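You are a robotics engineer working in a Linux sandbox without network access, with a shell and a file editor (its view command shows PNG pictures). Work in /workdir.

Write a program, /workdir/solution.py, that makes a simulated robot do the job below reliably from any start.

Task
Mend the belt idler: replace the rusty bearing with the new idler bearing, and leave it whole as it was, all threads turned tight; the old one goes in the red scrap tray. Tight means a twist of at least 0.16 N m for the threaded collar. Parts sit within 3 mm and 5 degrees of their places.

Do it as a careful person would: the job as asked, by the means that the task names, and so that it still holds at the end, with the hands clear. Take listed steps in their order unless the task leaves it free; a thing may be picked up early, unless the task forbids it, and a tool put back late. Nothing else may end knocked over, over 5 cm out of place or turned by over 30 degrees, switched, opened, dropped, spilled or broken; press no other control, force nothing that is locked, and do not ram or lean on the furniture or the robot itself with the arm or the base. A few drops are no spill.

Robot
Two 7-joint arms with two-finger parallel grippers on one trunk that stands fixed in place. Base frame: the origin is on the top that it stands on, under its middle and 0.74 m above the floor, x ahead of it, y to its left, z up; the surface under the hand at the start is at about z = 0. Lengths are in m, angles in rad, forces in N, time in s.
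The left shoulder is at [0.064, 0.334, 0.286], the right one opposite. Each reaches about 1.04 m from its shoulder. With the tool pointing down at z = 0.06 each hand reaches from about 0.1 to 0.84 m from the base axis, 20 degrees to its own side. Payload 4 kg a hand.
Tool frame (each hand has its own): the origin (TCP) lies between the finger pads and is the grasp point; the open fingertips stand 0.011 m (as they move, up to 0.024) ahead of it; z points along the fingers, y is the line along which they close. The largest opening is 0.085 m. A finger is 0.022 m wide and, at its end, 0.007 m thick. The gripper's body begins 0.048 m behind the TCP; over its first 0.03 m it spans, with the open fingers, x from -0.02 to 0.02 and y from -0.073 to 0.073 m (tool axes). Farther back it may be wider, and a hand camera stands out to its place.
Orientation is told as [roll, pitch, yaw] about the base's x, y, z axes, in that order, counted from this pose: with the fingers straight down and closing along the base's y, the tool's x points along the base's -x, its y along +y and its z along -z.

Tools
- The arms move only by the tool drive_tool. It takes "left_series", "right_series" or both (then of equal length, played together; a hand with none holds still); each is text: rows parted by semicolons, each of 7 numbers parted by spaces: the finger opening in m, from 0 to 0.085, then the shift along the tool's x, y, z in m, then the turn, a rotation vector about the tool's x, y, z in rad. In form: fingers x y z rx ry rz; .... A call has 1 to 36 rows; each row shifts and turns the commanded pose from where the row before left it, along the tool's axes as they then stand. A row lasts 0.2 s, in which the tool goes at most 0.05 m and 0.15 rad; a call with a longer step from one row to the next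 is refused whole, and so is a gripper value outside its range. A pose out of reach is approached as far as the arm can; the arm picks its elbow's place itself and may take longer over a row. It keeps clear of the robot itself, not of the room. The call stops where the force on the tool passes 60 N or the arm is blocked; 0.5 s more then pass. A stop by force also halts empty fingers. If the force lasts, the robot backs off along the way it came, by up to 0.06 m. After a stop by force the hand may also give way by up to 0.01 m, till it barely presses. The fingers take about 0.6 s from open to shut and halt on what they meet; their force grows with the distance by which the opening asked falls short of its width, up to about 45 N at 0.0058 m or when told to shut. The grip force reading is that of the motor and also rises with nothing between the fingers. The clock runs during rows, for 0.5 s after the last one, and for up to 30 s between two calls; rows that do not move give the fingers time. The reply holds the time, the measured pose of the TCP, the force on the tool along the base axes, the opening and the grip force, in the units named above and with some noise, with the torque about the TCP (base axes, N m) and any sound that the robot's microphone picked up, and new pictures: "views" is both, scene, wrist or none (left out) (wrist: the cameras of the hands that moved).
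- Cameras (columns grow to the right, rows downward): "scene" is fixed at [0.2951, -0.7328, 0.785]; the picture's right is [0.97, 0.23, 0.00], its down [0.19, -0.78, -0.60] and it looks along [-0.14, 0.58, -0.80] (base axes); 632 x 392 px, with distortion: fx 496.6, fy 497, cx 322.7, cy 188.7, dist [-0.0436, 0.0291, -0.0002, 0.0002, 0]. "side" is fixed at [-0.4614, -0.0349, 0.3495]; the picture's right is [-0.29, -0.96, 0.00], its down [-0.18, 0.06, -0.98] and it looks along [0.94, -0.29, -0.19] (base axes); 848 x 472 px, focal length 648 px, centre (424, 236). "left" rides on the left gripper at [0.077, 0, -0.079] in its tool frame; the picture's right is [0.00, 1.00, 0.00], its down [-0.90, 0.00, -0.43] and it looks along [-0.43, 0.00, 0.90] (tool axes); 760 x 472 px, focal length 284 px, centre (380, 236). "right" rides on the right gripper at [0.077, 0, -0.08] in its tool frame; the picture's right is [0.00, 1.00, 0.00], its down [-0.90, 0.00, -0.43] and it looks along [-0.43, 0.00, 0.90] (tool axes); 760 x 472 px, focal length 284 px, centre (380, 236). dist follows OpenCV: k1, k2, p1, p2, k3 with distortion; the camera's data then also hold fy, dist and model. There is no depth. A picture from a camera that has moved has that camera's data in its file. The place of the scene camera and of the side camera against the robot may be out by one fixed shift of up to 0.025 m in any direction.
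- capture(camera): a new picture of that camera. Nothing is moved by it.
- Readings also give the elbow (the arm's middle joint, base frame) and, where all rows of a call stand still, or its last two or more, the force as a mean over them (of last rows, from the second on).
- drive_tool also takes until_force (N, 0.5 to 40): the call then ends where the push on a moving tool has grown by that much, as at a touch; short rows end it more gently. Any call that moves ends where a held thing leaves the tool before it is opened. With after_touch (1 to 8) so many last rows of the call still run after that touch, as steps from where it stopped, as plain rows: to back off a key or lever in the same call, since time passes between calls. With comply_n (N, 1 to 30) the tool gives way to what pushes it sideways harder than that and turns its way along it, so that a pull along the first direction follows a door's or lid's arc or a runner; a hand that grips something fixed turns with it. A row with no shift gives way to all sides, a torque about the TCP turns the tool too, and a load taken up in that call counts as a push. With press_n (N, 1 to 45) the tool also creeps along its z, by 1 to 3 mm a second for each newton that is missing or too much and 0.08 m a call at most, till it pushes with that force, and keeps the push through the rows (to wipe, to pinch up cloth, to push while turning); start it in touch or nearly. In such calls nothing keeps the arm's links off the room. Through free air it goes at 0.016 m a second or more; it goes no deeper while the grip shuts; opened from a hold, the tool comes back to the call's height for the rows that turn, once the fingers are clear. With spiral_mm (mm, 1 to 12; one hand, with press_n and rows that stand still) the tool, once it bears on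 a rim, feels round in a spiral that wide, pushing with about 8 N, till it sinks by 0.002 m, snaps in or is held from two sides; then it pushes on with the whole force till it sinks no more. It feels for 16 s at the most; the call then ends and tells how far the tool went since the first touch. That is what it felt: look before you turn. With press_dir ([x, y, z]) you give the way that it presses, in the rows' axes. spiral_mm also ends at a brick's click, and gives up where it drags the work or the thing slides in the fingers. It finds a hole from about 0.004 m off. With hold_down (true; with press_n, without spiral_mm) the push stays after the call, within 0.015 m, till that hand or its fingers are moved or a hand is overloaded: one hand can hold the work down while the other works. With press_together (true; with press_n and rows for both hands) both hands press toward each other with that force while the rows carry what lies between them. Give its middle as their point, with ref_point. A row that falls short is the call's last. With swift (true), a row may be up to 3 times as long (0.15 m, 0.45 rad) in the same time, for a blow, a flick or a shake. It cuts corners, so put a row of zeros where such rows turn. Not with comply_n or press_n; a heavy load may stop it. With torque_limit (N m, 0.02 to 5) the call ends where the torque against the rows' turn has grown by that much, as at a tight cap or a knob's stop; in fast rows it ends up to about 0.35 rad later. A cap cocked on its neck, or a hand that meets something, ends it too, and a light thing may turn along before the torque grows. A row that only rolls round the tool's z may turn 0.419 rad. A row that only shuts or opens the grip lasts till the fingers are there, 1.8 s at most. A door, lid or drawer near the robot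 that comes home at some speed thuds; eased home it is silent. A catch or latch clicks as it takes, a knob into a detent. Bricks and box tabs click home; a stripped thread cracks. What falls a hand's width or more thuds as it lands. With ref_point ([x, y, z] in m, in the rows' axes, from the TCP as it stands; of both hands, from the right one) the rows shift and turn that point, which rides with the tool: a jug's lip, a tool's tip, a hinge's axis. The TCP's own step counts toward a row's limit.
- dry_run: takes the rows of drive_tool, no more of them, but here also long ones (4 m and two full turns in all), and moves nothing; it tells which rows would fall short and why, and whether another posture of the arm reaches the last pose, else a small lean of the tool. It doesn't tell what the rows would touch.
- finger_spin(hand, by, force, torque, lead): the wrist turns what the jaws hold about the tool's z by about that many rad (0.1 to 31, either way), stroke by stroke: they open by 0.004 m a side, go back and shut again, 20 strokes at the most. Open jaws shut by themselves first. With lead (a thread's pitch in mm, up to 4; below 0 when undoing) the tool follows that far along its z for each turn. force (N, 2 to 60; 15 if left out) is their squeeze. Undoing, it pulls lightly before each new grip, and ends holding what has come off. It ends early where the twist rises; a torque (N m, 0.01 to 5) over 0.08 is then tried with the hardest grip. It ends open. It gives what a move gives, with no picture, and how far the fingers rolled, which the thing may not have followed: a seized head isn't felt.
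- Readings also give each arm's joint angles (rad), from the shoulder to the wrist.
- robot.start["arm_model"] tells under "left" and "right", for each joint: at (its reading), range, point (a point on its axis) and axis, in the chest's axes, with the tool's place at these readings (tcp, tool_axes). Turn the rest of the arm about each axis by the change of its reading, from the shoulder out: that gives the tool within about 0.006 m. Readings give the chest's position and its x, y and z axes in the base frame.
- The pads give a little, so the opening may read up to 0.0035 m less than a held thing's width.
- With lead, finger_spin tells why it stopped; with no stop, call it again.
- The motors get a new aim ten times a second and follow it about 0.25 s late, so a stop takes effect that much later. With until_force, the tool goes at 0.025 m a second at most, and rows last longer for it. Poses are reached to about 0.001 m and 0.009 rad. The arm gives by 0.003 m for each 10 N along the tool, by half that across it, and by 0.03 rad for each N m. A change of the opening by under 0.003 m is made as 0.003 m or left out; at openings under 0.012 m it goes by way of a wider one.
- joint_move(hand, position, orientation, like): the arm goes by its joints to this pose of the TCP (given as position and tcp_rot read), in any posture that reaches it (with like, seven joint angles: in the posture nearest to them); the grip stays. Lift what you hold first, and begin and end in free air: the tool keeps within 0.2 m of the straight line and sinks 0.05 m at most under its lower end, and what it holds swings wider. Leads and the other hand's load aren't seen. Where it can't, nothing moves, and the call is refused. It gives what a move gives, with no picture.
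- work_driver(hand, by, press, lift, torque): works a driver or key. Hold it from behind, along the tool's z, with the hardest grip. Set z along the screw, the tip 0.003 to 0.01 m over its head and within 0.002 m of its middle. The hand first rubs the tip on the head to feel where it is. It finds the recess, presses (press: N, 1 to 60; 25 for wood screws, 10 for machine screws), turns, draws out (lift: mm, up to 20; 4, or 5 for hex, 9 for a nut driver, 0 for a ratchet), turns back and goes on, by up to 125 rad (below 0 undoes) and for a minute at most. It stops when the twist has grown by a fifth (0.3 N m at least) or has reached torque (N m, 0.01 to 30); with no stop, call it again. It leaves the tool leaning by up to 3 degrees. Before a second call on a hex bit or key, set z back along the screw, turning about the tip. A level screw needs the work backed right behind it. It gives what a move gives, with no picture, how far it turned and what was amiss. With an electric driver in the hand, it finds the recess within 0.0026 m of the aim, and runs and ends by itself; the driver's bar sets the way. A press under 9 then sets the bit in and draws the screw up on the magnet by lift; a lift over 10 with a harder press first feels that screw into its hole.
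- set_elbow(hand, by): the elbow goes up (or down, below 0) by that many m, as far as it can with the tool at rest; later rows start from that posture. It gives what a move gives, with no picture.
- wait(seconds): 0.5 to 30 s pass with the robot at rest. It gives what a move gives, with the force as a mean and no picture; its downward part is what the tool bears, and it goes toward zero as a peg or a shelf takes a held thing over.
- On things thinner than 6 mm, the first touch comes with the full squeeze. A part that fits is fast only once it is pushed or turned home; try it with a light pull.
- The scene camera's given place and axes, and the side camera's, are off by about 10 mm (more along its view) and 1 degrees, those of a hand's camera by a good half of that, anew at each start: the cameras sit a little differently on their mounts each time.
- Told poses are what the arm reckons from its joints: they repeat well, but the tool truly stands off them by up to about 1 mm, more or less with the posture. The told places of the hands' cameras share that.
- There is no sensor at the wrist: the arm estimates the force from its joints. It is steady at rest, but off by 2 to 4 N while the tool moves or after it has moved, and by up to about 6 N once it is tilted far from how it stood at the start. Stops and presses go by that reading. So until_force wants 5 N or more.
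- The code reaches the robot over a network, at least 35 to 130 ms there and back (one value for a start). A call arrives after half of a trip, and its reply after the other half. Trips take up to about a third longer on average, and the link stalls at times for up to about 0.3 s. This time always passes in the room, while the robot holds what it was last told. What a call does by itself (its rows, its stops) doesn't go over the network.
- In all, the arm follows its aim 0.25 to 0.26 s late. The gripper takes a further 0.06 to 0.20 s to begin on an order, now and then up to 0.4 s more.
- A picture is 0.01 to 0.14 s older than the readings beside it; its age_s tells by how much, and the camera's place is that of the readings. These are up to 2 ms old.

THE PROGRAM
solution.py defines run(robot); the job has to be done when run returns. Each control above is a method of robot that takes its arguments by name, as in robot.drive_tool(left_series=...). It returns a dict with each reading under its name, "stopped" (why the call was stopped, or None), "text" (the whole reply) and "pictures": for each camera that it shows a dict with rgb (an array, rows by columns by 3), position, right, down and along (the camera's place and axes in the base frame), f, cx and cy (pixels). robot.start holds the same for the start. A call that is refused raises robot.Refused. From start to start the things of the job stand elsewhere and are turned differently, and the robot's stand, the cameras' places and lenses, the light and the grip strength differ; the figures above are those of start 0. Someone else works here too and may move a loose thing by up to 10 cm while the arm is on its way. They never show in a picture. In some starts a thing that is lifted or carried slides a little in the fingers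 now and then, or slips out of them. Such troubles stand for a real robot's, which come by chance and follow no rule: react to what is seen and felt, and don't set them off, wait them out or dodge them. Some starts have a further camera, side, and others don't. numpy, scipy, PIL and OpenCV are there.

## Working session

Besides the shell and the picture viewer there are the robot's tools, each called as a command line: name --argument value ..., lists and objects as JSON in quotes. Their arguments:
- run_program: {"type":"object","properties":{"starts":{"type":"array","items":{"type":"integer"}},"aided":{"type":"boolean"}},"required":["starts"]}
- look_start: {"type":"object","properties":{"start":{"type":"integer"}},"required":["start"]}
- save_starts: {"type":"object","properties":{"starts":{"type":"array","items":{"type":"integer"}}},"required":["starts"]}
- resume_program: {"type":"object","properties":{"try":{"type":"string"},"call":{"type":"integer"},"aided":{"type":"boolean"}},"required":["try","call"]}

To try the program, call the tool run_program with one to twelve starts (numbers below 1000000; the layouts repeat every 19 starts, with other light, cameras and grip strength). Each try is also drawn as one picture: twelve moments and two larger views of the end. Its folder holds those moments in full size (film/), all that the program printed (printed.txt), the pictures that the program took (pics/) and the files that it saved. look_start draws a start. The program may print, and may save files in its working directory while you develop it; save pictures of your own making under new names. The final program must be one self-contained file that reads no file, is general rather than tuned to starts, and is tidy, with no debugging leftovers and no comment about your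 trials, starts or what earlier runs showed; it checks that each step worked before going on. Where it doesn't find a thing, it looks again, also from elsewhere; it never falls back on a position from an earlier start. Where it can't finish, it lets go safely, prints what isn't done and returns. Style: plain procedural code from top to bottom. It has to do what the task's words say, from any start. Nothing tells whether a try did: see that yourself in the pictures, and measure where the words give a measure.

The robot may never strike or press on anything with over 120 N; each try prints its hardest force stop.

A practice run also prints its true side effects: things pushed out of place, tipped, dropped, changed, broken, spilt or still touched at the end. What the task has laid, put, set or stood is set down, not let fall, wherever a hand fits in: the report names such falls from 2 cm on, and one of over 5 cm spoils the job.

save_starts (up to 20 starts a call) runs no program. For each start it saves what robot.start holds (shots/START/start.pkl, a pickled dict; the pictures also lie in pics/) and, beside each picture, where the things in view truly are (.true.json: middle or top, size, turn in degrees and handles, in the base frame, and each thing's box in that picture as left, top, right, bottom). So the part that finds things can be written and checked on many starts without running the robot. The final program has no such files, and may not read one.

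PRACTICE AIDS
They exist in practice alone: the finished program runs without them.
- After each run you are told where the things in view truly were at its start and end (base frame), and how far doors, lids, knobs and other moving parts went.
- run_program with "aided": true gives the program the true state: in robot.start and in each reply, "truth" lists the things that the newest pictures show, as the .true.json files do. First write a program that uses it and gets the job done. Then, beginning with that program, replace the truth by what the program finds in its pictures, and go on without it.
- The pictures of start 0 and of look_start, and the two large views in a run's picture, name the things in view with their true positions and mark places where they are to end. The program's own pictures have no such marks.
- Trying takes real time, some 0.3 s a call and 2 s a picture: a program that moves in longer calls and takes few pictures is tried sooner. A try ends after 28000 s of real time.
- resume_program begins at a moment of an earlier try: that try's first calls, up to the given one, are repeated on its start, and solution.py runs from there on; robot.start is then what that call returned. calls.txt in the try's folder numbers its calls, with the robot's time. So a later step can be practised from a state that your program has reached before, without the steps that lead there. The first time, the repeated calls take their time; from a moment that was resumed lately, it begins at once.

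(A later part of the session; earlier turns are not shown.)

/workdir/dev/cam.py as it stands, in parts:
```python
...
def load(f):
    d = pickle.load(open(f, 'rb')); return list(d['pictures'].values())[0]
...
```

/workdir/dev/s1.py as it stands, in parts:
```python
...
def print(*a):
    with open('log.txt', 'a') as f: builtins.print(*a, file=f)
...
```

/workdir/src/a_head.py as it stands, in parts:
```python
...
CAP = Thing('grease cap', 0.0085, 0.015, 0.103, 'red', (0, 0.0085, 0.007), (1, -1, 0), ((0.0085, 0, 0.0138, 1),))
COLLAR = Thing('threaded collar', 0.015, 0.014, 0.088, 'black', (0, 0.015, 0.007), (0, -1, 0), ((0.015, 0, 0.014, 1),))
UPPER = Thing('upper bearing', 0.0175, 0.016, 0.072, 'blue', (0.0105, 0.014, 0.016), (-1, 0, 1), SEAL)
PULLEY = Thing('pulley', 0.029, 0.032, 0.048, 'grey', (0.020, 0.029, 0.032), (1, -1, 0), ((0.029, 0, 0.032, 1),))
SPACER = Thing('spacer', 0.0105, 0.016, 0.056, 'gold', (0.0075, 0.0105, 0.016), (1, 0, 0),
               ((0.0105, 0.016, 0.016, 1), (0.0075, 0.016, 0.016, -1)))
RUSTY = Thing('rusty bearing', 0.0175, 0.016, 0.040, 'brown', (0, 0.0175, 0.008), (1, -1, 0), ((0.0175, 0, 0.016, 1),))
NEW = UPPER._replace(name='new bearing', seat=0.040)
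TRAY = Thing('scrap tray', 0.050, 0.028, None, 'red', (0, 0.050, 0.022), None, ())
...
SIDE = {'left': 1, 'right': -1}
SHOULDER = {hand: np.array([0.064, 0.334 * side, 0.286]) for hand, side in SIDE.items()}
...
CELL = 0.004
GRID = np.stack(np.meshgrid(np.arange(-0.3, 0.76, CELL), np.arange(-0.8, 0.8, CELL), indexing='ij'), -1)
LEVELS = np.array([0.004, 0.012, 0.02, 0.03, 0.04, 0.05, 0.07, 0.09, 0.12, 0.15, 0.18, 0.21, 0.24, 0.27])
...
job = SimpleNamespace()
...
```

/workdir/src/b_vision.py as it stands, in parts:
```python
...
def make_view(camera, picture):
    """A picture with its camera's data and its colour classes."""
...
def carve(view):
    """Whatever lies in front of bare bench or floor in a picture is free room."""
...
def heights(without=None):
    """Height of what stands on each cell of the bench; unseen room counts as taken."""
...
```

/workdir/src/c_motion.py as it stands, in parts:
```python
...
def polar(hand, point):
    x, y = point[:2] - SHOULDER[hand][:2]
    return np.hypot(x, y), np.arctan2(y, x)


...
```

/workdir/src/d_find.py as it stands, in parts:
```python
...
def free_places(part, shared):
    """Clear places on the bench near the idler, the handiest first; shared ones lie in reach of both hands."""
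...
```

```bash
cd /workdir; cat src/c_motion.py src/d_find.py
```

```text
# ---------------------------------------------------------------- moving

def wrap(angle):
    return (angle + np.pi) % (2 * np.pi) - np.pi


def axes(yaw, lean, roll=0.0):
    return Rotation.from_euler('xyz', [roll, lean, yaw]).as_matrix() @ DOWN


def reading(hand, name):
    return np.array(job.reply[f'{hand}_{name}'], float)


def here(hand):
    _, lean, yaw = reading(hand, 'tcp_rot')
    return np.array([*reading(hand, 'position'), yaw, lean])


def other(hand):
    return 'left' if hand == 'right' else 'right'


def polar(hand, point):
    x, y = point[:2] - SHOULDER[hand][:2]
    return np.hypot(x, y), np.arctan2(y, x)


def cartesian(hand, radius, azimuth):
    return SHOULDER[hand][:2] + radius * np.array([np.cos(azimuth), np.sin(azimuth)])


def wrist_turn(hand):
    """The tool's yaw against the forearm; the last joint lets it lie between 0 and 2 pi."""
    return np.pi - SIDE[hand] * reading(hand, 'joint angles')[6]


def facing(hand, xy, z, turn=np.pi, lean=0.0):
    """The pose at this place with about that turn of the wrist."""
    return np.array([*xy, z, polar(hand, xy)[1] + turn, lean])


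def backed(pose, distance):
    return pose - np.append(axes(*pose[3:])[:, 2] * distance, [0, 0])


def raised(pose, distance):
    return pose + [0, 0, distance, 0, 0]


def in_reach(hand, pose):
    return 0.255 < np.linalg.norm(backed(pose, 0.31)[:3] - SHOULDER[hand]) < 0.71


def rows_along(hand, path, step=0.04, turn=0.14):
    """Rows that lead from the measured pose through the poses of the path."""
    last = here(hand)
    frame, rows = axes(*last[3:], reading(hand, 'tcp_rot')[0]), []
    for pose in path:
        change = pose - last
        change[3] = wrap(change[3])
        count = int(max(np.linalg.norm(change[:3]) / step, np.hypot(*change[3:]) / turn)) + 1
        for k in range(1, count + 1):
            ahead = axes(*(last + change * k / count)[3:])
            rows.append([*(frame.T @ change[:3] / count), *Rotation.from_matrix(frame.T @ ahead).as_rotvec()])
            frame = ahead
        last = pose
    return rows


def series(hand, rows):
    return {f'{hand}_series': '; '.join(' '.join(f'{v:.6f}' for v in (job.jaws[hand], *row)) for row in rows)}


def drive(hand, rows, **options):
    """Play the rows; returns why they were stopped, or None."""
    for first in range(0, len(rows), 36):
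        job.reply = job.robot.drive_tool(**series(hand, rows[first:first + 36]), **options)
        if job.reply['stopped']:
            break
    return job.reply['stopped']


def push(distance, step=0.002):
    """Rows that shift along the fingers."""
    count = int(abs(distance) / step - 1e-6) + 1
    return [[0, 0, distance / count, 0, 0, 0]] * count


def roll(angle, step=0.35, lead=0.0):
    """Rows that turn about the fingers, clockwise from above, and follow a thread of that lead."""
    count = int(abs(angle) / step) + 1
    return [[0, 0, lead * angle / count / (2 * np.pi), 0, 0, angle / count]] * count


def set_jaws(hand, opening):
    job.jaws[hand] = opening
    drive(hand, push(0))


def holds(hand, part):
    return job.jaws[hand] == 0 and abs(reading(hand, 'opening') - 2 * part.radius + 0.0005) < 0.003


def can_follow(hand, path):
    rows = rows_along(hand, path[:-3:max(2, len(path) // 12)] + path[-3:], 1.0, 1.0)
    return 'fall short' not in job.robot.dry_run(**series(hand, rows))['text']


def route(hand, goal, chart, points, bulge):
    """A path that swings about the shoulder to the goal and stays over the chart's heights."""
    start = here(hand)
    (r0, a0), (r1, a1) = polar(hand, start), polar(hand, goal)
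    forearm = start[3] - wrist_turn(hand)
    yaw = forearm + wrap(a1 - forearm) + (goal[3] - a1) % (2 * np.pi)
    length = spread(goal[:2] - start[:2]) + 2 * abs(bulge)
    count = int(max(length / 0.035, np.hypot(yaw - start[3], goal[4] - start[4]) / 0.135)) + 1
    fine = np.array([[*cartesian(hand, r0 + (r1 - r0) * t + bulge * np.sin(np.pi * t), a0 + (a1 - a0) * t),
                      *(start[2:] + t * (np.array([goal[2], yaw, goal[4]]) - start[2:]))]
                     for t in np.linspace(0, 1, 3 * count + 1)])
    low = np.array([pose[2] + lift_needed(chart, points, pose) + 0.005 for pose in fine])
    z = np.maximum(fine[:, 2], ndimage.maximum_filter1d(low, 5))
    fine[:, 2] = np.minimum(np.maximum.accumulate(z), np.maximum.accumulate(z[::-1])[::-1])
    return [*fine[::3], goal]


def travel(hand, goals, then=0.0, load=None, opening=None):
    """Go to the first of the poses from which the tool can also go on by `then`; returns it, or None."""
    if opening is not None:
        job.jaws[hand] = opening
    chart = widened(heights(), 0.012)
    points = hand_points(max(reading(hand, 'opening'), job.jaws[hand]), load)
    for attempt, bulge in enumerate((0.0, 0.0, 0.1, -0.1)):
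        if attempt == 1 and goals:
            job.reply = job.robot.set_elbow(hand=hand, by=0.2)
        for goal in goals[:None if attempt else 3]:
            path = route(hand, goal, chart, points, bulge)
            if not can_follow(hand, path + [raised(goal, -then)]):
                continue
            drive(hand, rows_along(hand, path))
            if load and not holds(hand, load):
                return None
            if abs(wrap(here(hand)[3] - wrist_turn(hand) - polar(hand, goal)[1])) > 0.4:
                job.reply = job.robot.set_elbow(hand=hand, by=0.2)
            if np.linalg.norm(here(hand)[:3] - goal[:3]) < 0.01:
                drive(hand, rows_along(hand, [goal]))
                return None if load and not holds(hand, load) else goal
    return None


def feel(hand, goal):
    """Move straight to the goal or until the tool touches something; a stop that gives way is passed."""
    for _ in range(TRIES):
        before = here(hand)
        if not drive(hand, rows_along(hand, [goal], 0.004), until_force=8) or here(hand)[2] > before[2] - 0.001:
            return


def rise_to(hand, z, step=0.02):
    """Go straight up, also under load."""
    pose = here(hand)
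    drive(hand, rows_along(hand, [raised(pose, max(z - pose[2], 0))], step))


def make_way(hand):
    """Swing this arm outward over open ground until it is clear of the other one's work."""
    work = [job.axis, *(at[:2] for at in job.at.values() if polar(other(hand), at)[0] < 0.8)]
    swept = np.concatenate([np.linspace(SHOULDER[other(hand)][:2], xy, 20) for xy in work])
    ground = cv2.convexHull(GRID[job.free[0]].astype(np.float32))
    places = []
    for azimuth in SIDE[hand] * np.arange(-0.75, 1.8, 0.3):
        xy = cartesian(hand, 0.26, azimuth)
        if places and (spread(swept - places[0]).min() > 0.3 or cv2.pointPolygonTest(ground, xy, True) < 0.12):
            break
        places.insert(0, xy)
    goals = [facing(hand, xy, 0.36) for xy in places]
    for _ in range(3):
        if travel(hand, goals, opening=0.085) is goals[0]:
            break
        job.reply = job.robot.set_elbow(hand=hand, by=0.2)


def use(hand):
    if job.active != hand:
        make_way(other(hand))
        job.active = hand


# ---------------------------------------------------------------- finding things

def look(camera):
    """Take a picture, add it to the map and follow the things that have been moved."""
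    view = make_view(camera, job.robot.capture(camera=camera)['pictures'][camera])
    job.views.append(view)
    carve(view)
    for thing, at in job.at.items():
        if camera in job.mount and is_bare(view, thing, at):
            seen = locate(view, thing, at[:2], 0.15)
            job.at[thing] = at if seen is None else seen
    return view


def look_down(hand, xy, z, turn):
    """A picture from above this place, or as near to it as the arm and the room allow; else None."""
    radius, azimuth = polar(hand, xy)
    pose = facing(hand, cartesian(hand, np.clip(radius, 0.27, 0.65), azimuth), z, turn)
    pose = raised(pose, max(0, lift_needed(widened(heights(), 0.012), hand_points(0.085), pose) + 0.005))
    return None if travel(hand, [pose], opening=0.085) is None else look(hand)


def survey():
    """Look over the bench with both hands until the idler is found."""
    hands = sorted(SIDE, key=lambda hand: SIDE[hand] * here(hand)[1])
    for attempt, turn in enumerate((None, np.pi, 1.2, 5.0)):
        for hand in hands:
            look_down(hand, np.array([0.25, 0.16 * SIDE[hand]]), 0.36, turn or np.clip(wrist_turn(hand), 1.2, 5.0))
        cap = find_cap(job.views) if attempt else None
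        if cap is not None:
            return cap
    raise Stuck('the idler is not to be found')


def calibrate(hand, thing, xy, base):
    """Look at a round thing from all sides to learn how the hand's camera sits; returns the thing's place."""
    top = base + thing.height
    for _ in range(2):
        sightings = []
        for rise, turn in ((0.18, np.pi), (0.12, 4.7), (0.047, 5.5), (0.047, 3.93), (0.047, 2.36), (0.047, 0.79),
                           (0.12, 1.57)):
            view = look_down(hand, xy, top + rise, turn)
            seen = None if view is None else locate(view, thing, xy, 0.05 if sightings else 0.12, base)
            if seen is not None:
                sightings.append((view, project(view, np.append(seen, top))[:2]))
                job.mount[hand], xy, miss = solve_mount(sightings, xy, top)
        if len(sightings) >= 4 and miss < 2:
            for view in job.views:
                if view.camera == hand:
                    carve(view)
            return xy
        job.mount.pop(hand, None)
    raise Stuck(f'the {hand} hand cannot get a good look at the {thing.name}')


def spot(thing, views, around):
    """Note the thing's place if one of the pictures shows it."""
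    for view in views:
        seen = None if view is None else locate(view, thing, around, 0.45)
        if seen is not None:
            job.at[thing] = seen
            return True
    return False


def search(thing, around):
    """Look for a thing from place after place, beginning where it is most likely to be."""
    job.at.pop(thing, None)
    angles = np.arange(6) * np.pi / 3
    ring = np.stack([np.cos(angles), np.sin(angles)], 1)
    tour = [(around, np.pi), (around, 5.2), (around, 1.1), *((around + 0.16 * way, np.pi) for way in ring)]
    for hand in (job.active, other(job.active)):
        use(hand)
        for xy, turn in tour:
            if spot(thing, [look_down(hand, xy, 0.18, turn)], around):
                return
        if spot(thing, [look('scene')], around):
            return
    raise Stuck(f'the {thing.name} is not to be found')


# ---------------------------------------------------------------- parts on the bench

def wide(part):
    return 2 * part.radius + 0.016


def stances(hand, part, xy, base, lean, without):
    """Poses that grip the part at this place, the roomiest first."""
    top = heights(without)
    charts = [widened(top, margin) for margin in MARGINS]
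    points = hand_points(wide(part))
    rated = []
    for turn in np.pi + np.arange(-12, 13) * 0.225:
        pose = backed(facing(hand, xy, base + 0.01 * (1 + abs(lean)), turn, lean), GRIP - 0.01)
        room = sum(lift_needed(chart, points, pose) <= 0 for chart in charts)
        if room and in_reach(hand, pose) and in_reach(hand, raised(pose, HOVER)):
            rated.append((room - 0.6 * abs(turn - np.pi), pose))
    return [pose for _, pose in sorted(rated, key=lambda entry: -entry[0])]


def bench_stances(hand, part, xy, lean):
    return stances(hand, part, xy, TRAY_FLOOR * in_tray(xy), lean, part)


def ways(part, places):
    """The hands and leans with which the part can be gripped at all these places, the plainest first."""
    return [(hand, lean) for hand in (job.main, other(job.main)) for lean in LEANS
            if all(bench_stances(hand, part, xy, lean) for xy in places)]


def hover(hand, part, xy, lean, load=None):
    """Go above the place; returns the pose for the grip, or None."""
    goals = [raised(pose, HOVER) for pose in bench_stances(hand, part, xy, lean)[:12]]
    pose = travel(hand, goals, HOVER, load, None if load else wide(part))
    return None if pose is None else raised(pose, -HOVER)


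def pick(hand, part, pose):
    """From above the pose, go down, grip the part and lift it; False if it is not held then."""
    drive(hand, rows_along(hand, [raised(pose, HOVER / 2)]))
    feel(hand, pose)
    if here(hand)[2] < pose[2] + 0.003:
        set_jaws(hand, 0)
        if not holds(hand, part):
            set_jaws(hand, wide(part))
    rise_to(hand, pose[2] + HOVER)
    return holds(hand, part)


def take(part, destinations=()):
    """Pick up a loose part in a way that also serves these places; returns the hand and its lean, or None."""
    barred = set()
    for _ in range(3 * TRIES):
        open_ways = [way for way in ways(part, [job.at[part], *destinations]) if way not in barred]
        if not open_ways:
            return None
        hand, lean = open_ways[0]
        use(hand)
        if hand not in job.mount:
            job.at[part] = calibrate(hand, part, job.at[part], 0.0)
        aim = job.at[part]
        pose = hover(hand, part, aim, lean)
        if pose is None:
            barred.add((hand, lean))
            continue
        seen = locate(look(hand), part, job.at[part], 0.03)
        if seen is None:
            search(part, aim)
        else:
            job.at[part] = seen
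        if seen is None or spread(seen - aim) > 0.003:
            barred.clear()
        elif pick(hand, part, pose + [*(seen - aim), 0, 0, 0]):
            del job.at[part]
            return hand, lean
    raise Stuck(f'the {part.name} cannot be picked up')


def put(hand, part, xy, lean):
    """Set the held part down at this place; False if it is still held, or was lost on the way."""
    floor = in_tray(xy)
    pose = hover(hand, part, xy, lean, part)
    if pose is None:
        return False
    look(hand)
    if in_tray(xy) != floor or lift_needed(widened(heights(), MARGINS[0]), hand_points(wide(part), part), pose) > 0:
        return False
    feel(hand, raised(pose, -0.008))
    down = holds(hand, part) and here(hand)[2] < pose[2] + 0.012
    if down:
        set_jaws(hand, wide(part))
        job.at[part] = xy
    rise_to(hand, pose[2] + HOVER)
    return down


def free_places(part, shared):
    """Clear places on the bench near the idler, the handiest first; shared ones lie in reach of both hands."""
    top = heights()
    room = ndimage.distance_transform_edt(job.bench[0] & (top == 0)) * CELL - part.radius
    places = GRID[(room > 0.02) & (spread(GRID - job.axis) < 0.35)]
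    lines = np.linspace(job.axis, places, 12)
    cost = (spread(places - job.axis) + 4 * np.maximum(0.05 - lookup(room, places), 0)
            + 0.3 * np.mean((lookup(top, lines) > 0) & (spread(lines - job.axis) > 0.035), 0))
    for hand in SIDE:
        radius = spread(places - SHOULDER[hand][:2])
        cost += 0.5 * (abs(radius - 0.48) > 0.19 if shared or hand == job.main else radius < 0.21)
    chosen = []
    while len(places) and len(chosen) < 2 * TRIES:
        chosen.append(places[np.argmin(cost)])
        apart = spread(places - chosen[-1]) > 0.04
        places, cost = places[apart], cost[apart]
    return chosen


def park(hand, part, lean=0.0):
    """Set the held part down on a free place; False if it was lost on the way."""
    for xy in free_places(part, part is RUSTY or hand != job.main):
        if put(hand, part, xy, lean):
            return True
        if not holds(hand, part):
            return False
    raise Stuck(f'there is no room to set down the {part.name}')


def fetch(part):
    """Take a loose part upright in the main hand; one that lies awkwardly is moved to a better place first."""
    for _ in range(TRIES):
        way = take(part)
        if way is None:
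            break
        if way == (job.main, 0):
            return
        if not park(way[0], part, way[1]):
            search(part, here(way[0])[:2])
    raise Stuck(f'the {part.name} is out of reach')


def scrap():
    """Bring the rusty bearing from the bench into the tray."""
    for _ in range(TRIES):
        way = take(RUSTY, [job.at[TRAY][:2]]) or take(RUSTY)
        if way is None:
            break
        hand, lean = way
        laid = put(hand, RUSTY, job.at[TRAY][:2], lean) or (holds(hand, RUSTY) and park(hand, RUSTY, lean))
        if not laid:
            search(RUSTY, here(hand)[:2])
        if in_tray(job.at[RUSTY]):
            return
    raise Stuck('the rusty bearing cannot be brought to the tray')
```

```bash
cd /workdir; cat src/e_shaft.py; cat dev/mk.sh dev/wrap.py dev/ov.py dev/lg.py; ls; ls runs 2>/dev/null | tail
```

```text
# ---------------------------------------------------------------- parts on the shaft

def over_shaft(part, opening=None, load=None):
    """Bring the main hand above the shaft; False if its load was lost on the way."""
    use(job.main)
    goals = stances(job.main, part, job.axis, part.seat, 0.0, SHAFT)
    depth = CARRY - part.seat - GRIP
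    job.stance = travel(job.main, [raised(pose, depth) for pose in goals], depth, load, opening)
    if job.stance is None and (load is None or holds(job.main, load)):
        raise Stuck('the shaft is out of reach')
    return job.stance is not None


def on_axis(z):
    return raised(job.stance, z - CARRY)


def probe(part):
    """Feel for the part on the shaft with the fingertips; returns the height of its underside, or None."""
    over_shaft(part, {CAP: 0.0, PULLEY: 0.042}.get(part, 0.018))
    feel(job.main, on_axis(part.seat + part.height + TIP - 0.008))
    base = here(job.main)[2] - TIP - part.height
    if base > part.seat - 0.005:
        return base
    rise_to(job.main, CARRY)
    return None


def grip(part, base):
    """From the probing touch, go round the part and shut the fingers on it."""
    drive(job.main, push(-0.003))
    set_jaws(job.main, wide(part))
    feel(job.main, on_axis(base + GRIP))
    set_jaws(job.main, 0)


def release(part):
    set_jaws(job.main, wide(part))
    rise_to(job.main, CARRY)


def ease_to(part, base):
    """Shift the gripped part along the shaft while twisting it to and fro, which eases a tight fit."""
    hand = job.main
    for _ in range(8):
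        left = np.clip(here(hand)[2] - GRIP - base, -0.01, 0.01)
        if abs(left) < 0.001 or not holds(hand, part):
            return
        if drive(hand, [[0, 0, left / 12, 0, 0, 0.4 * way] for way in [-1] * 3 + [1] * 6 + [-1] * 3]):
            return


def regrip_collar(z, turn):
    """Open, roll the wrist to that turn and grip the collar again."""
    hand = job.main
    set_jaws(hand, wide(COLLAR))
    job.stance = facing(hand, job.axis, CARRY, turn)
    drive(hand, roll((here(hand)[3] - job.stance[3] + turn) % (2 * np.pi) - turn, 0.4))
    drive(hand, rows_along(hand, [on_axis(z)]))
    set_jaws(hand, 0)


def unscrew():
    """Undo the gripped collar stroke by stroke until it follows a light pull."""
    hand = job.main
    for _ in range(16):
        regrip_collar(here(hand)[2], np.pi - STROKE / 2)
        before = here(hand)[2]
        drive(hand, roll(-STROKE, 0.4, LEAD) + push(-0.006, 0.003))
        if here(hand)[2] > before + 0.0045:
            return
    raise Stuck('the collar does not come undone')


def tighten():
    """Run the gripped collar down its thread and turn it home; returns the twist that it then bore."""
    hand = job.main
    lowest = job.seat[COLLAR] + GRIP + 0.001
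    for _ in range(14):
        regrip_collar(max(here(hand)[2], lowest), np.pi + STROKE / 2)
        if not holds(hand, COLLAR):
            return 0.0
        if drive(hand, push(0.001) + roll(STROKE, 0.4, LEAD), torque_limit=0.35):
            break
    regrip_collar(max(here(hand)[2], lowest), np.pi)
    slack = reading(hand, 'wrist_torque')[2]
    drive(hand, roll(0.6, 0.04))
    return reading(hand, 'wrist_torque')[2] - slack


def remove(part):
    """Take the topmost part off the shaft and set it down on the bench."""
    hand = job.main
    for _ in range(TRIES):
        base = probe(part)
        if base is None and part not in job.seat:
            raise Stuck(f'the {part.name} is not on the shaft')
        if base is None:
            job.on_shaft.discard(part)
            return search(part, job.lost)
        job.seat.setdefault(part, base)
        grip(part, base)
        if part is COLLAR:
            unscrew()
        elif part is not CAP:
            ease_to(part, min(base + 0.015, 0.09) if part is PULLEY else 0.09)
        if holds(hand, part):
            rise_to(hand, CARRY, 0.004)
        if holds(hand, part) and here(hand)[2] > CARRY - 0.015:
            job.on_shaft.discard(part)
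            if park(hand, part):
                return
        job.lost = here(hand)[:2]
        job.on_shaft.add(part)
        release(part)
    raise Stuck(f'the {part.name} does not come off')


def insert(part):
    """Lower the held part onto the shaft as far as it goes easily."""
    hand = job.main
    feel(hand, on_axis(part.seat + GRIP - 0.008))
    entered = {NEW: 0.086, COLLAR: 0.106, CAP: 0.109}.get(part, 0.07)
    if here(hand)[2] - GRIP > entered and holds(hand, part):
        drive(hand, push(0) * 3, press_n=12, spiral_mm=4)
        feel(hand, on_axis(part.seat + GRIP - 0.008))
    if part is NEW:
        ease_to(part, job.seat[part])


def mount(part):
    """Put a part on the shaft and make sure that it sits as low as it did before."""
    hand = job.main
    for _ in range(TRIES):
        if part not in job.on_shaft:
            fetch(part)
            if over_shaft(part, load=part):
                insert(part)
            job.lost = here(hand)[:2]
            job.on_shaft.add(part)
            release(part)
        base = probe(part)
        if base is None:
            job.on_shaft.discard(part)
            search(part, job.lost)
            continue
        tight = True
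        if part is COLLAR:
            grip(part, base)
            tight = tighten() > TIGHT
            release(part)
            base = probe(part)
        elif part is CAP or base > job.seat[part] + 0.0007:
            drive(hand, push(0) * 12, press_n=42)
            drive(hand, push(-0.025, 0.005))
            base = probe(part)
        rise_to(hand, CARRY)
        if base is not None and abs(base - job.seat[part]) > 0.0012:
            remove(part)
        elif base is not None and tight:
            return
    raise Stuck(f'the {part.name} does not go home')


# ---------------------------------------------------------------- the job

def begin(robot):
    job.robot, job.reply = robot, robot.start
    job.jaws = {hand: min(float(reading(hand, 'opening')), 0.085) for hand in SIDE}
    job.mount, job.at, job.seat = {}, {}, {}
    job.axis, job.active = np.zeros(2), None
    job.on_shaft = {CAP, COLLAR, UPPER, PULLEY, SPACER, RUSTY}
    job.free = np.zeros((len(LEVELS), *GRID.shape[:2]), bool)
    job.bench = job.free[:1].copy()
    job.views = deque((make_view(camera, picture) for camera, picture in robot.start['pictures'].items()
                       if camera != 'side'), 16)
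    for view in job.views:
        carve(view)


def let_go():
    """Set down whatever is held, open the fingers and lift the hands clear."""
    for hand in SIDE:
        if job.jaws[hand] == 0 and reading(hand, 'opening') > 0.005:
            feel(hand, raised(here(hand), GRIP - 0.003 - here(hand)[2]))
            set_jaws(hand, min(reading(hand, 'opening') + 0.016, 0.085))
        rise_to(hand, 0.25)


def run(robot):
    begin(robot)
    undone = ['strip the shaft', 'scrap the rusty bearing', 'build up the idler']
    try:
        job.axis = survey()
        job.main = min(SIDE, key=lambda hand: abs(polar(hand, job.axis)[0] - 0.47))
        use(job.main)
        job.axis = calibrate(job.main, CAP, job.axis, CAP.seat)
        for thing in (TRAY, NEW):
            if not spot(thing, reversed(job.views), job.axis):
                search(thing, job.axis)
        make_way(other(job.active))

        for part in (CAP, COLLAR, PULLEY, SPACER, RUSTY):
            remove(part)
            job.on_shaft -= {UPPER} if part is PULLEY else set()
        undone.pop(0)
        scrap()
        undone.pop(0)

        job.seat[NEW], job.seat[UPPER] = job.seat[RUSTY], job.seat[COLLAR] - UPPER.height
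        for part in (NEW, SPACER, PULLEY, UPPER, COLLAR, CAP):
            mount(part)
            job.on_shaft |= {UPPER} if part is PULLEY else set()
    except (Stuck, robot.Refused) as trouble:
        print(f'Stopped, as {trouble}. Not done: {", ".join(undone)}.')
    let_go()
#!/bin/bash
# mk.sh [final]
cd /workdir
cat src/a_head.py src/b_vision.py src/c_motion.py src/d_find.py src/e_shaft.py > solution.py
[ "$1" = final ] || cat dev/wrap.py >> solution.py
python3 -m py_compile solution.py && (python3 -m pyflakes solution.py 2>/dev/null; wc -l solution.py)


# ================= dev wrapper
import time as _time, pickle as _pickle, traceback as _tb
_T0 = _time.time()
_depth = [0]
_truth = {}
_saved = []
def _log(*a):
    with open('log.txt', 'a') as f: print('  ' * _depth[0] + ' '.join(str(v) for v in a), file=f)
def _fmt(v):
    if isinstance(v, Thing): return v.name.split()[0 if 'bearing' in v.name else -1]
    if isinstance(v, SimpleNamespace): return 'view'
    if isinstance(v, np.ndarray): return '[' + ' '.join('%.4f' % x for x in v.ravel()[:6]) + ']'
    if isinstance(v, (list, tuple)): return '(' + ','.join(_fmt(x) for x in v[:3]) + (',..%d' % len(v) if len(v) > 3 else '') + ')'
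    if isinstance(v, float): return '%.4f' % v
    return str(v)[:40]
def _note(r):
    if 'truth' in r:
        _truth['all'] = r['truth']
def _tr():
    return ' '.join('%s(%s|%s)' % (t['name'].split()[0 if 'bearing' in t['name'] else -1][:3], ' '.join('%.0f' % (1000 * c) for c in t['centre']), t.get('tilt')) for t in _truth.get('all', []) if 'centre' in t and t['name'] != 'leaflet')
class _Robot:
    def __init__(s, r): s.r = r; s.start = r.start; s.Refused = r.Refused; s.n = 0
    def __getattr__(s, name):
        f = getattr(s.r, name)
        def g(**kw):
            r = f(**kw); s.n += 1
            _note(r)
            if name == 'dry_run':
                if 'fall short' in r['text']: _log('#%d dry:' % s.n, r['text'][:130].replace('\n', ' '))
            elif name == 'capture':
                p = dict(r['pictures'][kw['camera']]); p['rgb'] = cv2.imencode('.jpg', p['rgb'], [cv2.IMWRITE_JPEG_QUALITY, 98, cv2.IMWRITE_JPEG_SAMPLING_FACTOR, cv2.IMWRITE_JPEG_SAMPLING_FACTOR_444])[1]
                _saved.append(dict(p, hand=kw['camera'], truth=r.get('truth'), mount=dict(job.mount), at={k.name: v for k, v in job.at.items()}, axis=job.axis, n=s.n, held=None if kw['camera'] not in SIDE else job.reply[kw['camera'] + '_opening'] * (job.jaws[kw['camera']] == 0)))
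                _log('#%d pic %d' % (s.n, len(_saved) - 1), _tr())
            else:
                h = kw.get('hand') or ('left' if 'left_series' in kw else 'right')
                ex = [l for l in r['text'].split('\n') if l.startswith(('heard', 'felt', 'spiral'))]
                opt = {k: v for k, v in kw.items() if 'series' not in k}
                _log('#%d %s t%.0f' % (s.n, h[0], r['clock']), ' '.join('%.1f' % (1000 * v) for v in r[h + '_position']), 'y%.2f l%.2f' % (r[h + '_tcp_rot'][2], r[h + '_tcp_rot'][1]), 'w%.1f' % (np.pi - SIDE[h] * r[h + '_joint angles'][6]), 'F', ' '.join('%.0f' % v for v in r[h + '_wrist_force']), 'T%.2f' % r[h + '_wrist_torque'][2], 'o%.1f/%.0f' % (1000 * r[h + '_opening'], r[h + '_gripper_force']), opt or '', (r['stopped'] or '').split('): ')[-1][:(300 if 'spiral_mm' in kw else 50)], ex or '', (r['text'][-300:].replace('\n', ' ') if 'spiral_mm' in kw else ''))
            return r
        return g
def _trace(name):
    f = globals()[name]
    def g(*a, **k):
        _log('>', name, *[_fmt(v) for v in a], *['%s=%s' % (n, _fmt(v)) for n, v in k.items()]); _depth[0] += 1
        try: r = f(*a, **k)
        finally: _depth[0] -= 1
        _log('<', name, _fmt(r), _tr() if name in ('take', 'put', 'probe', 'insert', 'tighten', 'over_shaft', 'mount') else '')
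        return r
    globals()[name] = g
for _n in 'survey calibrate search hover pick take put park fetch scrap over_shaft probe unscrew tighten remove insert mount make_way spot let_go upright'.split():
    if _n in globals(): _trace(_n)
_run = run
def run(robot):
    try:
        _run(_Robot(robot))
    except Exception:
        _log(_tb.format_exc()); print(_tb.format_exc()[-600:])
    _log('real', _time.time() - _T0, 'clock', job.reply['clock'])
    _pickle.dump(_saved, open('views.pkl', 'wb'))
import sys,re,glob,os
# overview of runs: only the steps in which something out of the ordinary happened (-a: all)
args=[a for a in sys.argv[1:] if a!='-a']; ALL='-a' in sys.argv
runs=[os.path.basename(p) for a in args for p in sorted(glob.glob('/workdir/runs/%s*'%a))]
PLAIN=r'^(CALIBRATE:\w+|REMOVE:\w+ p=\S+( "pop")? put|SCRAP:( app\(\w \S+\))+ put|MOUNT:\w+( app\(\w \S+\))? p=\S+( T=\S+ p=\S+| press "snap" p=\S+)?)$'
for run in runs:
    L=open('/workdir/runs/%s/log.txt'%run).read().split('\n')
    steps=[[0,[]]];t=n=0;dry=0;end='';T=[]
    for l in L:
        s=l.strip(); out=steps[-1][1]
        m=re.match(r'#(\d+) [lr] t(\d+)',s)
        if m: n,t=m.groups()
        if ' dry:' in s: dry+=1; continue
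        w=s.split()
        if s.startswith('> '):
            if w[1] in('remove','mount','scrap','search','calibrate','turn_over'):
                if l[0]=='>': steps.append([n,[]]); out=steps[-1][1]
                out.append(w[1].upper()+':'+' '.join(w[2:3]))
            if w[1]=='hover' and len(w)==7: out.append('app(%s %s)'%(w[2][0],w[6][:4]))
        elif s.startswith('< '):
            if dry and w[1] in('put','hover','over_shaft','make_way','search','calibrate','survey'): out.append('dry*%d'%dry); dry=0
            if w[1]=='probe': out.append('p='+(w[2] if w[2]=='None' else '%.1f'%(1000*float(w[2]))))
            if w[1]=='put': out.append('put' if w[2]=='True' else 'put-')
            if w[1]=='tighten': out.append('T='+w[2]); T.append(w[2])
            if w[1]=='pick' and w[2]=='False': out.append('MISS')
        elif m:
            if 'left the tool' in s: out.append('SLIP#'+n)
            elif 'passed its limit' in s: out.append('FORCE#'+n)
            elif 'spiral' in s: out.append('SPIRAL#'+n)
            elif 'press_n' in s: out.append('press')
            elif 'block' in s or 'short' in s: out.append('BLOCK#'+n)
            h=re.findall(r'heard: ([^\']*)',s)
            if h: out.append('"%s"'%','.join(h))
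        elif s.startswith(('Trace','File')) or 'Error' in s: end+='\n  '+s[:100]
    print(run,'t%s'%t,'T',*T,end)
    for n,o in steps:
        o=' '.join(o)
        if o and (ALL or not re.match(PLAIN,o)): print('   #%s %s'%(n,o[:420]))
import sys,re
# lg.py run [from-pattern] [n] [width]
L=open('/workdir/runs/%s/log.txt'%sys.argv[1]).read().split('\n')
i=0
if len(sys.argv)>2 and sys.argv[2]!='-': i=next(k for k,l in enumerate(L) if re.search(sys.argv[2],l))
n=int(sys.argv[3]) if len(sys.argv)>3 else 60
w=int(sys.argv[4]) if len(sys.argv)>4 else 150
for l in L[i:i+n]:
    l=l.replace("{'until_force': 8}",'uf').replace('the force on the tool changed by as much as was as','STOP').replace('   ',' ')
    if ' pic ' in l or '< over_shaft' in l: l=l[:24]
    print(l[:w])
__pycache__
dev
pics
runs
shots
solution.py
src
start0
view
021_start10
021_start11
021_start15
021_start16
021_start18
021_start2
021_start3
021_start5
021_start6
021_start7
```

```bash
cd /workdir; python3 dev/ov.py 021; python3 dev/lg.py 021_start16 '> mount new' 40 170; cat dev/data.py | head -50
```

```text
021_start0 t662 T 0.3000 
   #212 MOUNT:new app(l 0.35) put app(l 0.00) p=40.1
021_start1 t654 T 0.1100 0.4600 
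   #288 MOUNT:collar app(r 0.00) p=94.2 T=0.1100 p=88.3 p=88.3 T=0.4600 p=88.3
021_start10 t789 T 0.1700 0.1400 0.3200 
   #173 REMOVE:rusty p=40.1 put- put
   #215 MOUNT:new app(r 0.00) p=44.4 press p=40.1
   #297 MOUNT:collar app(r 0.00) p=94.6 T=0.1700 p=92.9 REMOVE:collar p=93.3 put app(r 0.00) p=94.3 T=0.1400 p=88.5 p=88.6 T=0.3200 p=88.3
   #477 MOUNT:cap app(r 0.00) "snap" p=102.9 press p=102.8
021_start11 t700 T 0.3900 
   #68 REMOVE:collar p=87.9 SLIP#118 p=93.6 put
   #186 REMOVE:rusty p=39.4 put- put- put- put- put- put- put
   #302 MOUNT:collar app(l 0.00) SLIP#312 p=None SEARCH:collar app(l 0.00) p=93.9 T=0.3900 p=87.8
021_start15 t650 T 0.2600 
   #211 MOUNT:new app(l 0.35) put app(l 0.00) dry*7 p=39.6
021_start16 t587 T 
   #70 REMOVE:collar p=88.1 put- put
   #217 MOUNT:new app(r 0.35) SEARCH:new app(r 0.35) SEARCH:new app(r 0.35) SEARCH:new app(r 0.35) SEARCH:new app(r 0.35) SEARCH:new app(r 0.35) SEARCH:new app(r 0.35) SEARCH:new app(r 0.35) SEARCH:new app(r 0.35) SEARCH:new app(r 0.35) SEARCH:new app(r 0.35) SEARCH:new app(r 0.35) SEARCH:new app(r 0.35) SEARCH:new app(r 0.35) SEARCH:new app(r 0.35) SEARCH:new app(r 0.35) SEARCH:new app(r 0.35) SEARCH:new app(r 0.35) SEARCH:
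021_start18 t645 T 0.2700 
   #71 REMOVE:collar p=88.8 put- put
   #150 REMOVE:spacer p=55.9 put- put
   #368 MOUNT:cap app(l 0.00) "snap" p=104.1 press p=104.1
021_start2 t630 T 0.2800 
021_start3 t672 T 0.4200 
021_start5 t400 T 
   #171 REMOVE:rusty p=40.2 put- put- put- put- put- put- put- dry*17 put
   #213 SCRAP: BLOCK#215 dry*2 CALIBRATE:right
021_start6 t624 T 0.4000 
   #71 REMOVE:collar p=88.5 put- put
   #150 REMOVE:spacer p=55.8 put- put
   #172 REMOVE:rusty p=39.9 put- put
021_start7 t691 T 0.2500 
   #212 MOUNT:new app(l 0.20) dry*6 app(l 0.20) put- put app(l 0.00) SPIRAL#253 p=38.9
> mount new
  > fetch new
  > take new
  > hover right new [0.0731 0.0443] 0.3500
    #219 r t354 76.9 49.1 68.9 y0.89 l0.36 w5.1 F 1 -0 1 T-0.07 o50.7/0  
    #220 r t357 77.1 48.9 69.2 y0.89 l0.35 w5.8 F -0 0 1 T0.02 o50.7/0 {'hand': 'right', 'by': 0.2} 
    #221 r t358 76.9 48.9 69.2 y0.87 l0.35 w5.8 F 0 0 1 T-0.03 o50.7/0  
  < hover [0.0767 0.0486 0.0287 7.1633 0.3500] 
  #222 pic 18 idl(74 45 
  > search new [0.0731 0.0443]
    #224 r t363 73.0 44.1 179.0 y-1.59 l0.01 w3.4 F -0 -1 1 T-0.27 o84.9/0  
    #225 r t364 72.8 43.7 180.2 y-1.59 l-0.01 w3.4 F 0 -0 1 T-0.30 o84.9/0  
    #226 pic 19 idl(74 4
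    > spot new (view) [0.0731 0.0443]
    < spot True 
  < search None 
  > hover right new [0.0734 0.0443] 0.3500
    #228 r t370 78.3 49.4 68.2 y0.88 l0.35 w5.8 F -1 1 2 T0.03 o50.7/0  
    #229 r t371 76.6 47.5 69.0 y0.87 l0.35 w5.8 F 0 2 0 T-0.02 o50.7/0  
  < hover [0.0770 0.0486 0.0287 7.1625 0.3500] 
  #230 pic 20 idl(74 45 
  > search new [0.0734 0.0443]
    #232 r t376 73.8 45.6 179.8 y-1.59 l-0.00 w3.4 F -1 -0 -1 T-0.21 o84.9/0  
    #233 r t377 73.3 44.8 180.0 y-1.60 l0.00 w3.4 F -0 -1 -1 T-0.22 o84.9/0  
    #234 pic 21 idl(74 4
    > spot new (view) [0.0734 0.0443]
    < spot True 
  < search None 
  > hover right new [0.0735 0.0447] 0.3500
    #236 r t383 77.4 48.1 68.5 y0.88 l0.35 w5.8 F 0 0 2 T-0.04 o50.7/0  
    #237 r t384 77.1 49.7 69.5 y0.88 l0.35 w5.8 F 0 -0 0 T-0.13 o50.7/0  
  < hover [0.0770 0.0490 0.0287 7.1623 0.3500] 
  #238 pic 22 idl(74 45 
  > search new [0.0735 0.0447]
    #240 r t389 73.4 44.4 179.7 y-1.59 l0.00 w3.4 F -1 -1 -1 T-0.24 o84.9/0  
    #241 r t390 73.4 44.3 179.6 y-1.59 l0.00 w3.4 F -1 -1 -1 T-0.25 o84.9/0  
    #242 pic 23 idl(74 4
    > spot new (view) [0.0735 0.0447]
    < spot True 
  < search None 
import pickle, glob, cv2, numpy as np
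def load_all():
    out = {}
    for f in sorted(glob.glob('/workdir/runs/01[56]_start*/data.pkl')):
        d = pickle.load(open(f, 'rb'))
        for v in d['pics'].values(): v['rgb'] = cv2.imdecode(v['rgb'], 1)
        out[int(f.split('start')[1].split('/')[0])] = d
    return out
```

```bash
cd /workdir; cat > dev/vw.py <<'EOF'
# vw.py run i j k ... -> view/vw.png montage of saved views
import sys,pickle,cv2,numpy as np
V=pickle.load(open('/workdir/runs/%s/views.pkl'%sys.argv[1],'rb'))
ims=[]
for i in sys.argv[2:]:
    im=cv2.imdecode(V[int(i)]['rgb'],1)[:,:,::-1].copy()
    im=cv2.resize(im,(760,472))
    cv2.putText(im,'%s %s n%d'%(i,V[int(i)]['hand'],V[int(i)]['n']),(5,20),0,0.6,(255,255,255),2)
    ims.append(im)
if len(ims)>1:
    while len(ims)%2: ims.append(ims[0]*0)
    ims=[np.hstack(ims[k:k+2]) for k in range(0,len(ims),2)]
cv2.imwrite('/workdir/view/vw.png',np.vstack(ims))
EOF
python3 dev/vw.py 021_start16 18 19
```

```text
(no output)
```

View /workdir/view/vw.png

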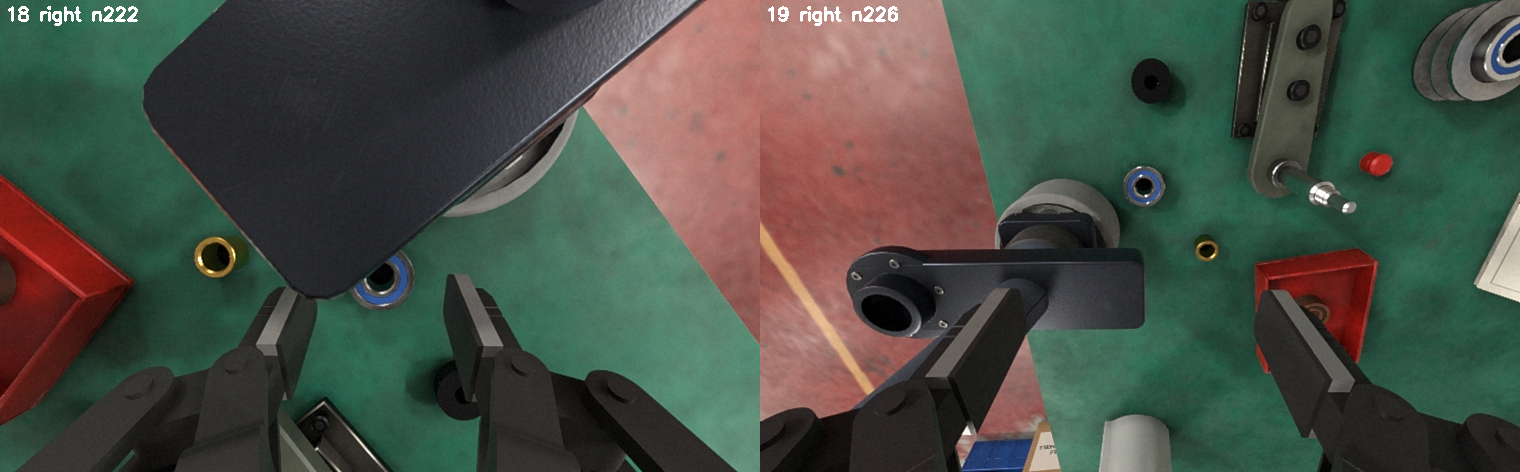

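```bash
cd /workdir; python3 dev/lg.py 021_start5 '> park left rusty' 100 130 | grep -v 'dry:' | head -70; cat dev/t4.py; python3 - <<'EOF'
import pickle
V=pickle.load(open('/workdir/runs/021_start5/views.pkl','rb'))
print([(i,v['hand'],v['n']) for i,v in enumerate(V)])
EOF
```

```text
  > park left rusty
  > put left rusty [-0.0760 -0.0800] 0.0000
  > hover left rusty [-0.0760 -0.0800] 0.0000 rusty
  < hover None 
  < put False idl(188 -327 8|0) bea(260 -193 8|0) pul(364 -264 16|0) idl(364 -264 32|0) col(304 -228 7|0) cap(307 -288 8|0) rus(22
  > put left rusty [0.1120 0.0280] 0.0000
  > hover left rusty [0.1120 0.0280] 0.0000 rusty
  < hover None 
  < put False idl(188 -327 8|0) bea(260 -193 8|0) pul(364 -264 16|0) idl(364 -264 32|0) col(304 -228 7|0) cap(307 -288 8|0) rus(22
  > put left rusty [0.4320 0.0280] 0.0000
  > hover left rusty [0.4320 0.0280] 0.0000 rusty
  < hover None 
  < put False idl(188 -327 8|0) bea(260 -193 8|0) pul(364 -264 16|0) idl(364 -264 32|0) col(304 -228 7|0) cap(307 -288 8|0) rus(22
  > put left rusty [0.3800 0.0600] 0.0000
  > hover left rusty [0.3800 0.0600] 0.0000 rusty
  < hover None 
  < put False idl(188 -327 8|0) bea(260 -193 8|0) pul(364 -264 16|0) idl(364 -264 32|0) col(304 -228 7|0) cap(307 -288 8|0) rus(22
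  > put left rusty [0.1480 -0.2840] 0.0000
  > hover left rusty [0.1480 -0.2840] 0.0000 rusty
  < hover None 
  < put False idl(188 -327 8|0) bea(260 -193 8|0) pul(364 -264 16|0) idl(364 -264 32|0) col(304 -228 7|0) cap(307 -288 8|0) rus(22
  > put left rusty [0.4200 -0.3440] 0.0000
  > hover left rusty [0.4200 -0.3440] 0.0000 rusty
  < hover None 
  < put False idl(188 -327 8|0) bea(260 -193 8|0) pul(364 -264 16|0) idl(364 -264 32|0) col(304 -228 7|0) cap(307 -288 8|0) rus(22
  > put left rusty [0.3560 -0.3480] 0.0000
  > hover left rusty [0.3560 -0.3480] 0.0000 rusty
  < hover None 
  < put False idl(188 -327 8|0) bea(260 -193 8|0) pul(364 -264 16|0) idl(364 -264 32|0) col(304 -228 7|0) cap(307 -288 8|0) rus(22
  > put left rusty [0.0480 -0.2120] 0.0000
  > hover left rusty [0.0480 -0.2120] 0.0000 rusty
    #191 l t332 226.5 -253.9 154.6 y1.84 l-0.00 w3.1 F -1 1 -1 T-0.23 o34.4/40 {'hand': 'left', 'by': 0.2} 
    #207 l t339 47.8 -212.5 66.1 y-0.48 l0.00 w1.4 F -0 0 -2 T0.01 o34.4/41  
    #208 l t340 48.1 -212.5 66.7 y-0.48 l0.00 w1.4 F -1 -0 -1 T0.02 o34.4/41  
  < hover [0.0480 -0.2120 0.0262 -0.4835 0.0000] 
  #209 pic 15 idl(188 -3
  #210 l t344 47.6 -212.3 26.9 y-0.49 l0.00 w1.4 F -1 1 0 T0.02 o34.4/41 uf STOP  
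  #211 l t345 47.8 -212.7 27.0 y-0.48 l-0.00 w1.4 F 0 -0 -1 T-0.05 o34.4/41 uf STOP  
  #212 l t346 47.8 -212.7 26.9 y-0.48 l-0.00 w1.4 F -0 -0 -0 T-0.04 o51.6/0  
  #213 l t347 48.0 -212.3 66.7 y-0.48 l0.00 w1.4 F -1 -2 -1 T-0.13 o51.6/0  
  < put True idl(188 -327 8|0) pul(364 -264 16|0) idl(364 -264 32|0) col(304 -228 7|0) cap(307 -288 8|0) rus(47 -212 8|0) tra(389 
  < park True 
< remove None 
> scrap
  > take rusty ([0.3946 -0.4914])
  > make_way left
  #215 l t350 48.1 -211.9 259.8 y-0.48 l-0.01 w1.3 F -1 -1 -0 T-0.03 o85.2/0  the arm was blocked (arm near the other arm); the 
  #216 l t351 47.9 -212.0 258.3 y-0.48 l-0.01 w1.2 F -1 -0 -1 T-0.05 o85.2/0 {'hand': 'left', 'by': 0.2} 
  #217 l t352 47.9 -212.0 258.2 y-0.48 l-0.01 w1.2 F -1 -0 -1 T-0.04 o85.2/0 {'hand': 'left', 'by': 0.2} 
  #221 l t358 254.2 156.9 360.0 y2.40 l0.00 w3.1 F 0 -1 -1 T-0.10 o85.2/0  
  #222 l t359 254.0 156.8 359.9 y2.39 l0.00 w3.1 F 0 -0 -1 T-0.16 o85.2/0  
  < make_way None 
  > calibrate right rusty [0.0480 -0.2120] 0.0000
  #224 r t365 29.3 -66.6 195.5 y-1.44 l-0.01 w3.1 F -1 -0 -1 T0.02 o85.2/0  
  #225 r t366 28.9 -65.2 195.5 y-1.44 l0.00 w3.1 F -0 -0 -1 T0.00 o85.2/0  
  #226 pic 16 idl(188 -3
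  #228 r t367 28.9 -65.3 195.6 y-1.44 l0.00 w3.1 F -1 -1 -1 T0.00 o85.2/0 {'hand': 'right', 'by': 0.2} 
  #232 r t371 29.4 -67.0 135.7 y0.12 l-0.00 w4.5 F 1 -2 0 T-0.05 o85.2/0  
  #233 r t372 30.2 -65.5 136.8 y0.12 l0.00 w4.5 F 0 -2 0 T-0.13 o85.2/0  
  #234 pic 17 idl(188 -3
  #236 r t373 29.3 -65.1 136.6 y0.12 l0.00 w4.5 F 0 -2 -0 T-0.13 o85.2/0 {'hand': 'right', 'by': 0.2} 
  #241 r t374 29.4 -65.1 136.6 y0.12 l0.00 w4.5 F 1 -2 -0 T-0.13 o85.2/0 {'hand': 'right', 'by': 0.2} 
  #246 r t376 29.4 -65.1 136.6 y0.12 l0.00 w4.5 F 1 -2 -0 T-0.13 o85.2/0 {'hand': 'right', 'by': 0.2} 
  #251 r t377 29.4 -65.1 136.6 y0.12 l0.00 w4.5 F 0 -2 -0 T-0.13 o85.2/0 {'hand': 'right', 'by': 0.2} 
import sys; sys.path.insert(0,'/workdir/dev')
from t3 import *
import t3
from PIL import Image
def draw(top,bench,extra=()):
    im=cv2.applyColorMap((np.clip(top/0.28,0,1)**.5*255).astype(np.uint8),cv2.COLORMAP_JET)[...,::-1].copy()
    im[top==0]=(90,90,90); im[(top==0)&bench]=(255,255,255)
    for xy,c in extra:
        i,j=np.round((xy[:2]-GRID[0,0])/CELL).astype(int); cv2.circle(im,(j,i),2,c,-1)
    return im[::-1,::-1][20:230,30:370]
ims=[]
for s in map(int,sys.argv[1:]):
    d=D[s]
    job.mount={}; job.at={}
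    V={k:make_view(p['hand'],p) for k,p in d['pics'].items() if k!='start_side'}
    job.axis=cal(d,V)
    job.free=np.zeros((len(LEVELS),*GRID.shape[:2]),bool); job.bench=job.free[:1].copy()
    t0=time.time()
    for k,v in V.items():
        if not k.startswith(('idler','scrap')): carve(v)
    t1=time.time()
    tr=d['truth']
    job.at={NEW:np.array(tr['idler bearing']['centre'][:2]),TRAY:np.array([*tr['scrap tray']['centre'][:2],np.radians(tr['scrap tray']['yaw'])])}
    job.on_shaft=[RUSTY,SPACER,PULLEY,UPPER,COLLAR,CAP]
    top=heights()
    print(s,'carve %.1f heights %.2f'%(t1-t0,time.time()-t1))
    ims.append(draw(top,job.bench[0],[(job.axis,(255,0,255)),(job.at[NEW],(0,0,0))]))
while len(ims)%3: ims.append(ims[0]*0)
M=np.vstack([np.hstack(ims[i:i+3]) for i in range(0,len(ims),3)])
Image.fromarray(cv2.resize(M,None,fx=1.5,fy=1.5,interpolation=cv2.INTER_NEAREST)).save('view/map.png')
[(0, 'left', 4), (1, 'right', 8), (2, 'left', 12), (3, 'right', 16), (4, 'left', 23), (5, 'left', 27), (6, 'left', 31), (7, 'left', 35), (8, 'left', 39), (9, 'left', 43), (10, 'left', 47), (11, 'left', 64), (12, 'left', 122), (13, 'left', 145), (14, 'left', 167), (15, 'left', 209), (16, 'right', 226), (17, 'right', 234), (18, 'right', 267), (19, 'right', 275)]
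```

```bash
cd /workdir; cat > dev/mp.py <<'EOF'
# rebuild the map of a run up to view k
import sys,pickle,cv2,numpy as np
src=''.join(open('/workdir/src/%s.py'%n).read() for n in 'a_head b_vision c_motion d_find e_shaft'.split())
exec(src)
ALL={t.name:t for t in (CAP,COLLAR,UPPER,PULLEY,SPACER,RUSTY,NEW,TRAY)}
def load(run,k):
    V=pickle.load(open('/workdir/runs/%s/views.pkl'%run,'rb'))
    job.mount=V[k]['mount']; job.axis=V[k]['axis']; job.at={ALL[n]:v for n,v in V[k]['at'].items()}
    job.free=np.zeros((len(LEVELS),*GRID.shape[:2]),bool); job.bench=job.free[:1].copy(); job.on_shaft=set()
    job.views=[]
    for p in V[:k+1]:
        p=dict(p,rgb=cv2.imdecode(p['rgb'],1)); v=make_view(p['hand'],p); carve(v); job.views.append(v)
    job.main=min(SIDE, key=lambda hand: abs(polar(hand, job.axis)[0] - 0.47))
    return V
def draw(extra=()):
    top=heights(); bench=job.bench[0]
    im=cv2.applyColorMap((np.clip(top/0.28,0,1)**.5*255).astype(np.uint8),cv2.COLORMAP_JET).copy()
    im[top==0]=(90,90,90); im[(top==0)&bench]=(255,255,255)
    im=cv2.resize(im,None,fx=3,fy=3,interpolation=cv2.INTER_NEAREST)
    px=lambda xy: tuple(int(v) for v in (np.round((xy[:2]-GRID[0,0])/CELL*3)+1)[::-1])
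    for h in SIDE:
        for r in (0.27,0.69): cv2.circle(im,px(SHOULDER[h]),int(r/CELL*3),(255,0,255) if h=='left' else (0,160,0),1)
    for xy,c in extra: cv2.circle(im,px(xy),4,c,-1)
    return im[::-1,::-1][60:690,200:1100].copy()
if __name__=='__main__':
    load(sys.argv[1],int(sys.argv[2]))
    P=free_places(RUSTY,True)
    print(np.round(P,3).tolist())
    cv2.imwrite('/workdir/view/map.png',draw([(p,(0,0,0)) for p in P]))
EOF
python3 dev/mp.py 021_start5 14; python3 dev/vw.py 021_start5 0 1 4 14
```

```text
[[-0.076, -0.08], [0.12, 0.048], [0.4, 0.048], [0.148, -0.284], [0.264, -0.192], [0.42, -0.344], [0.356, -0.344], [0.048, -0.212], [0.108, -0.248], [0.004, -0.212], [0.452, -0.376], [0.48, -0.344]]
```

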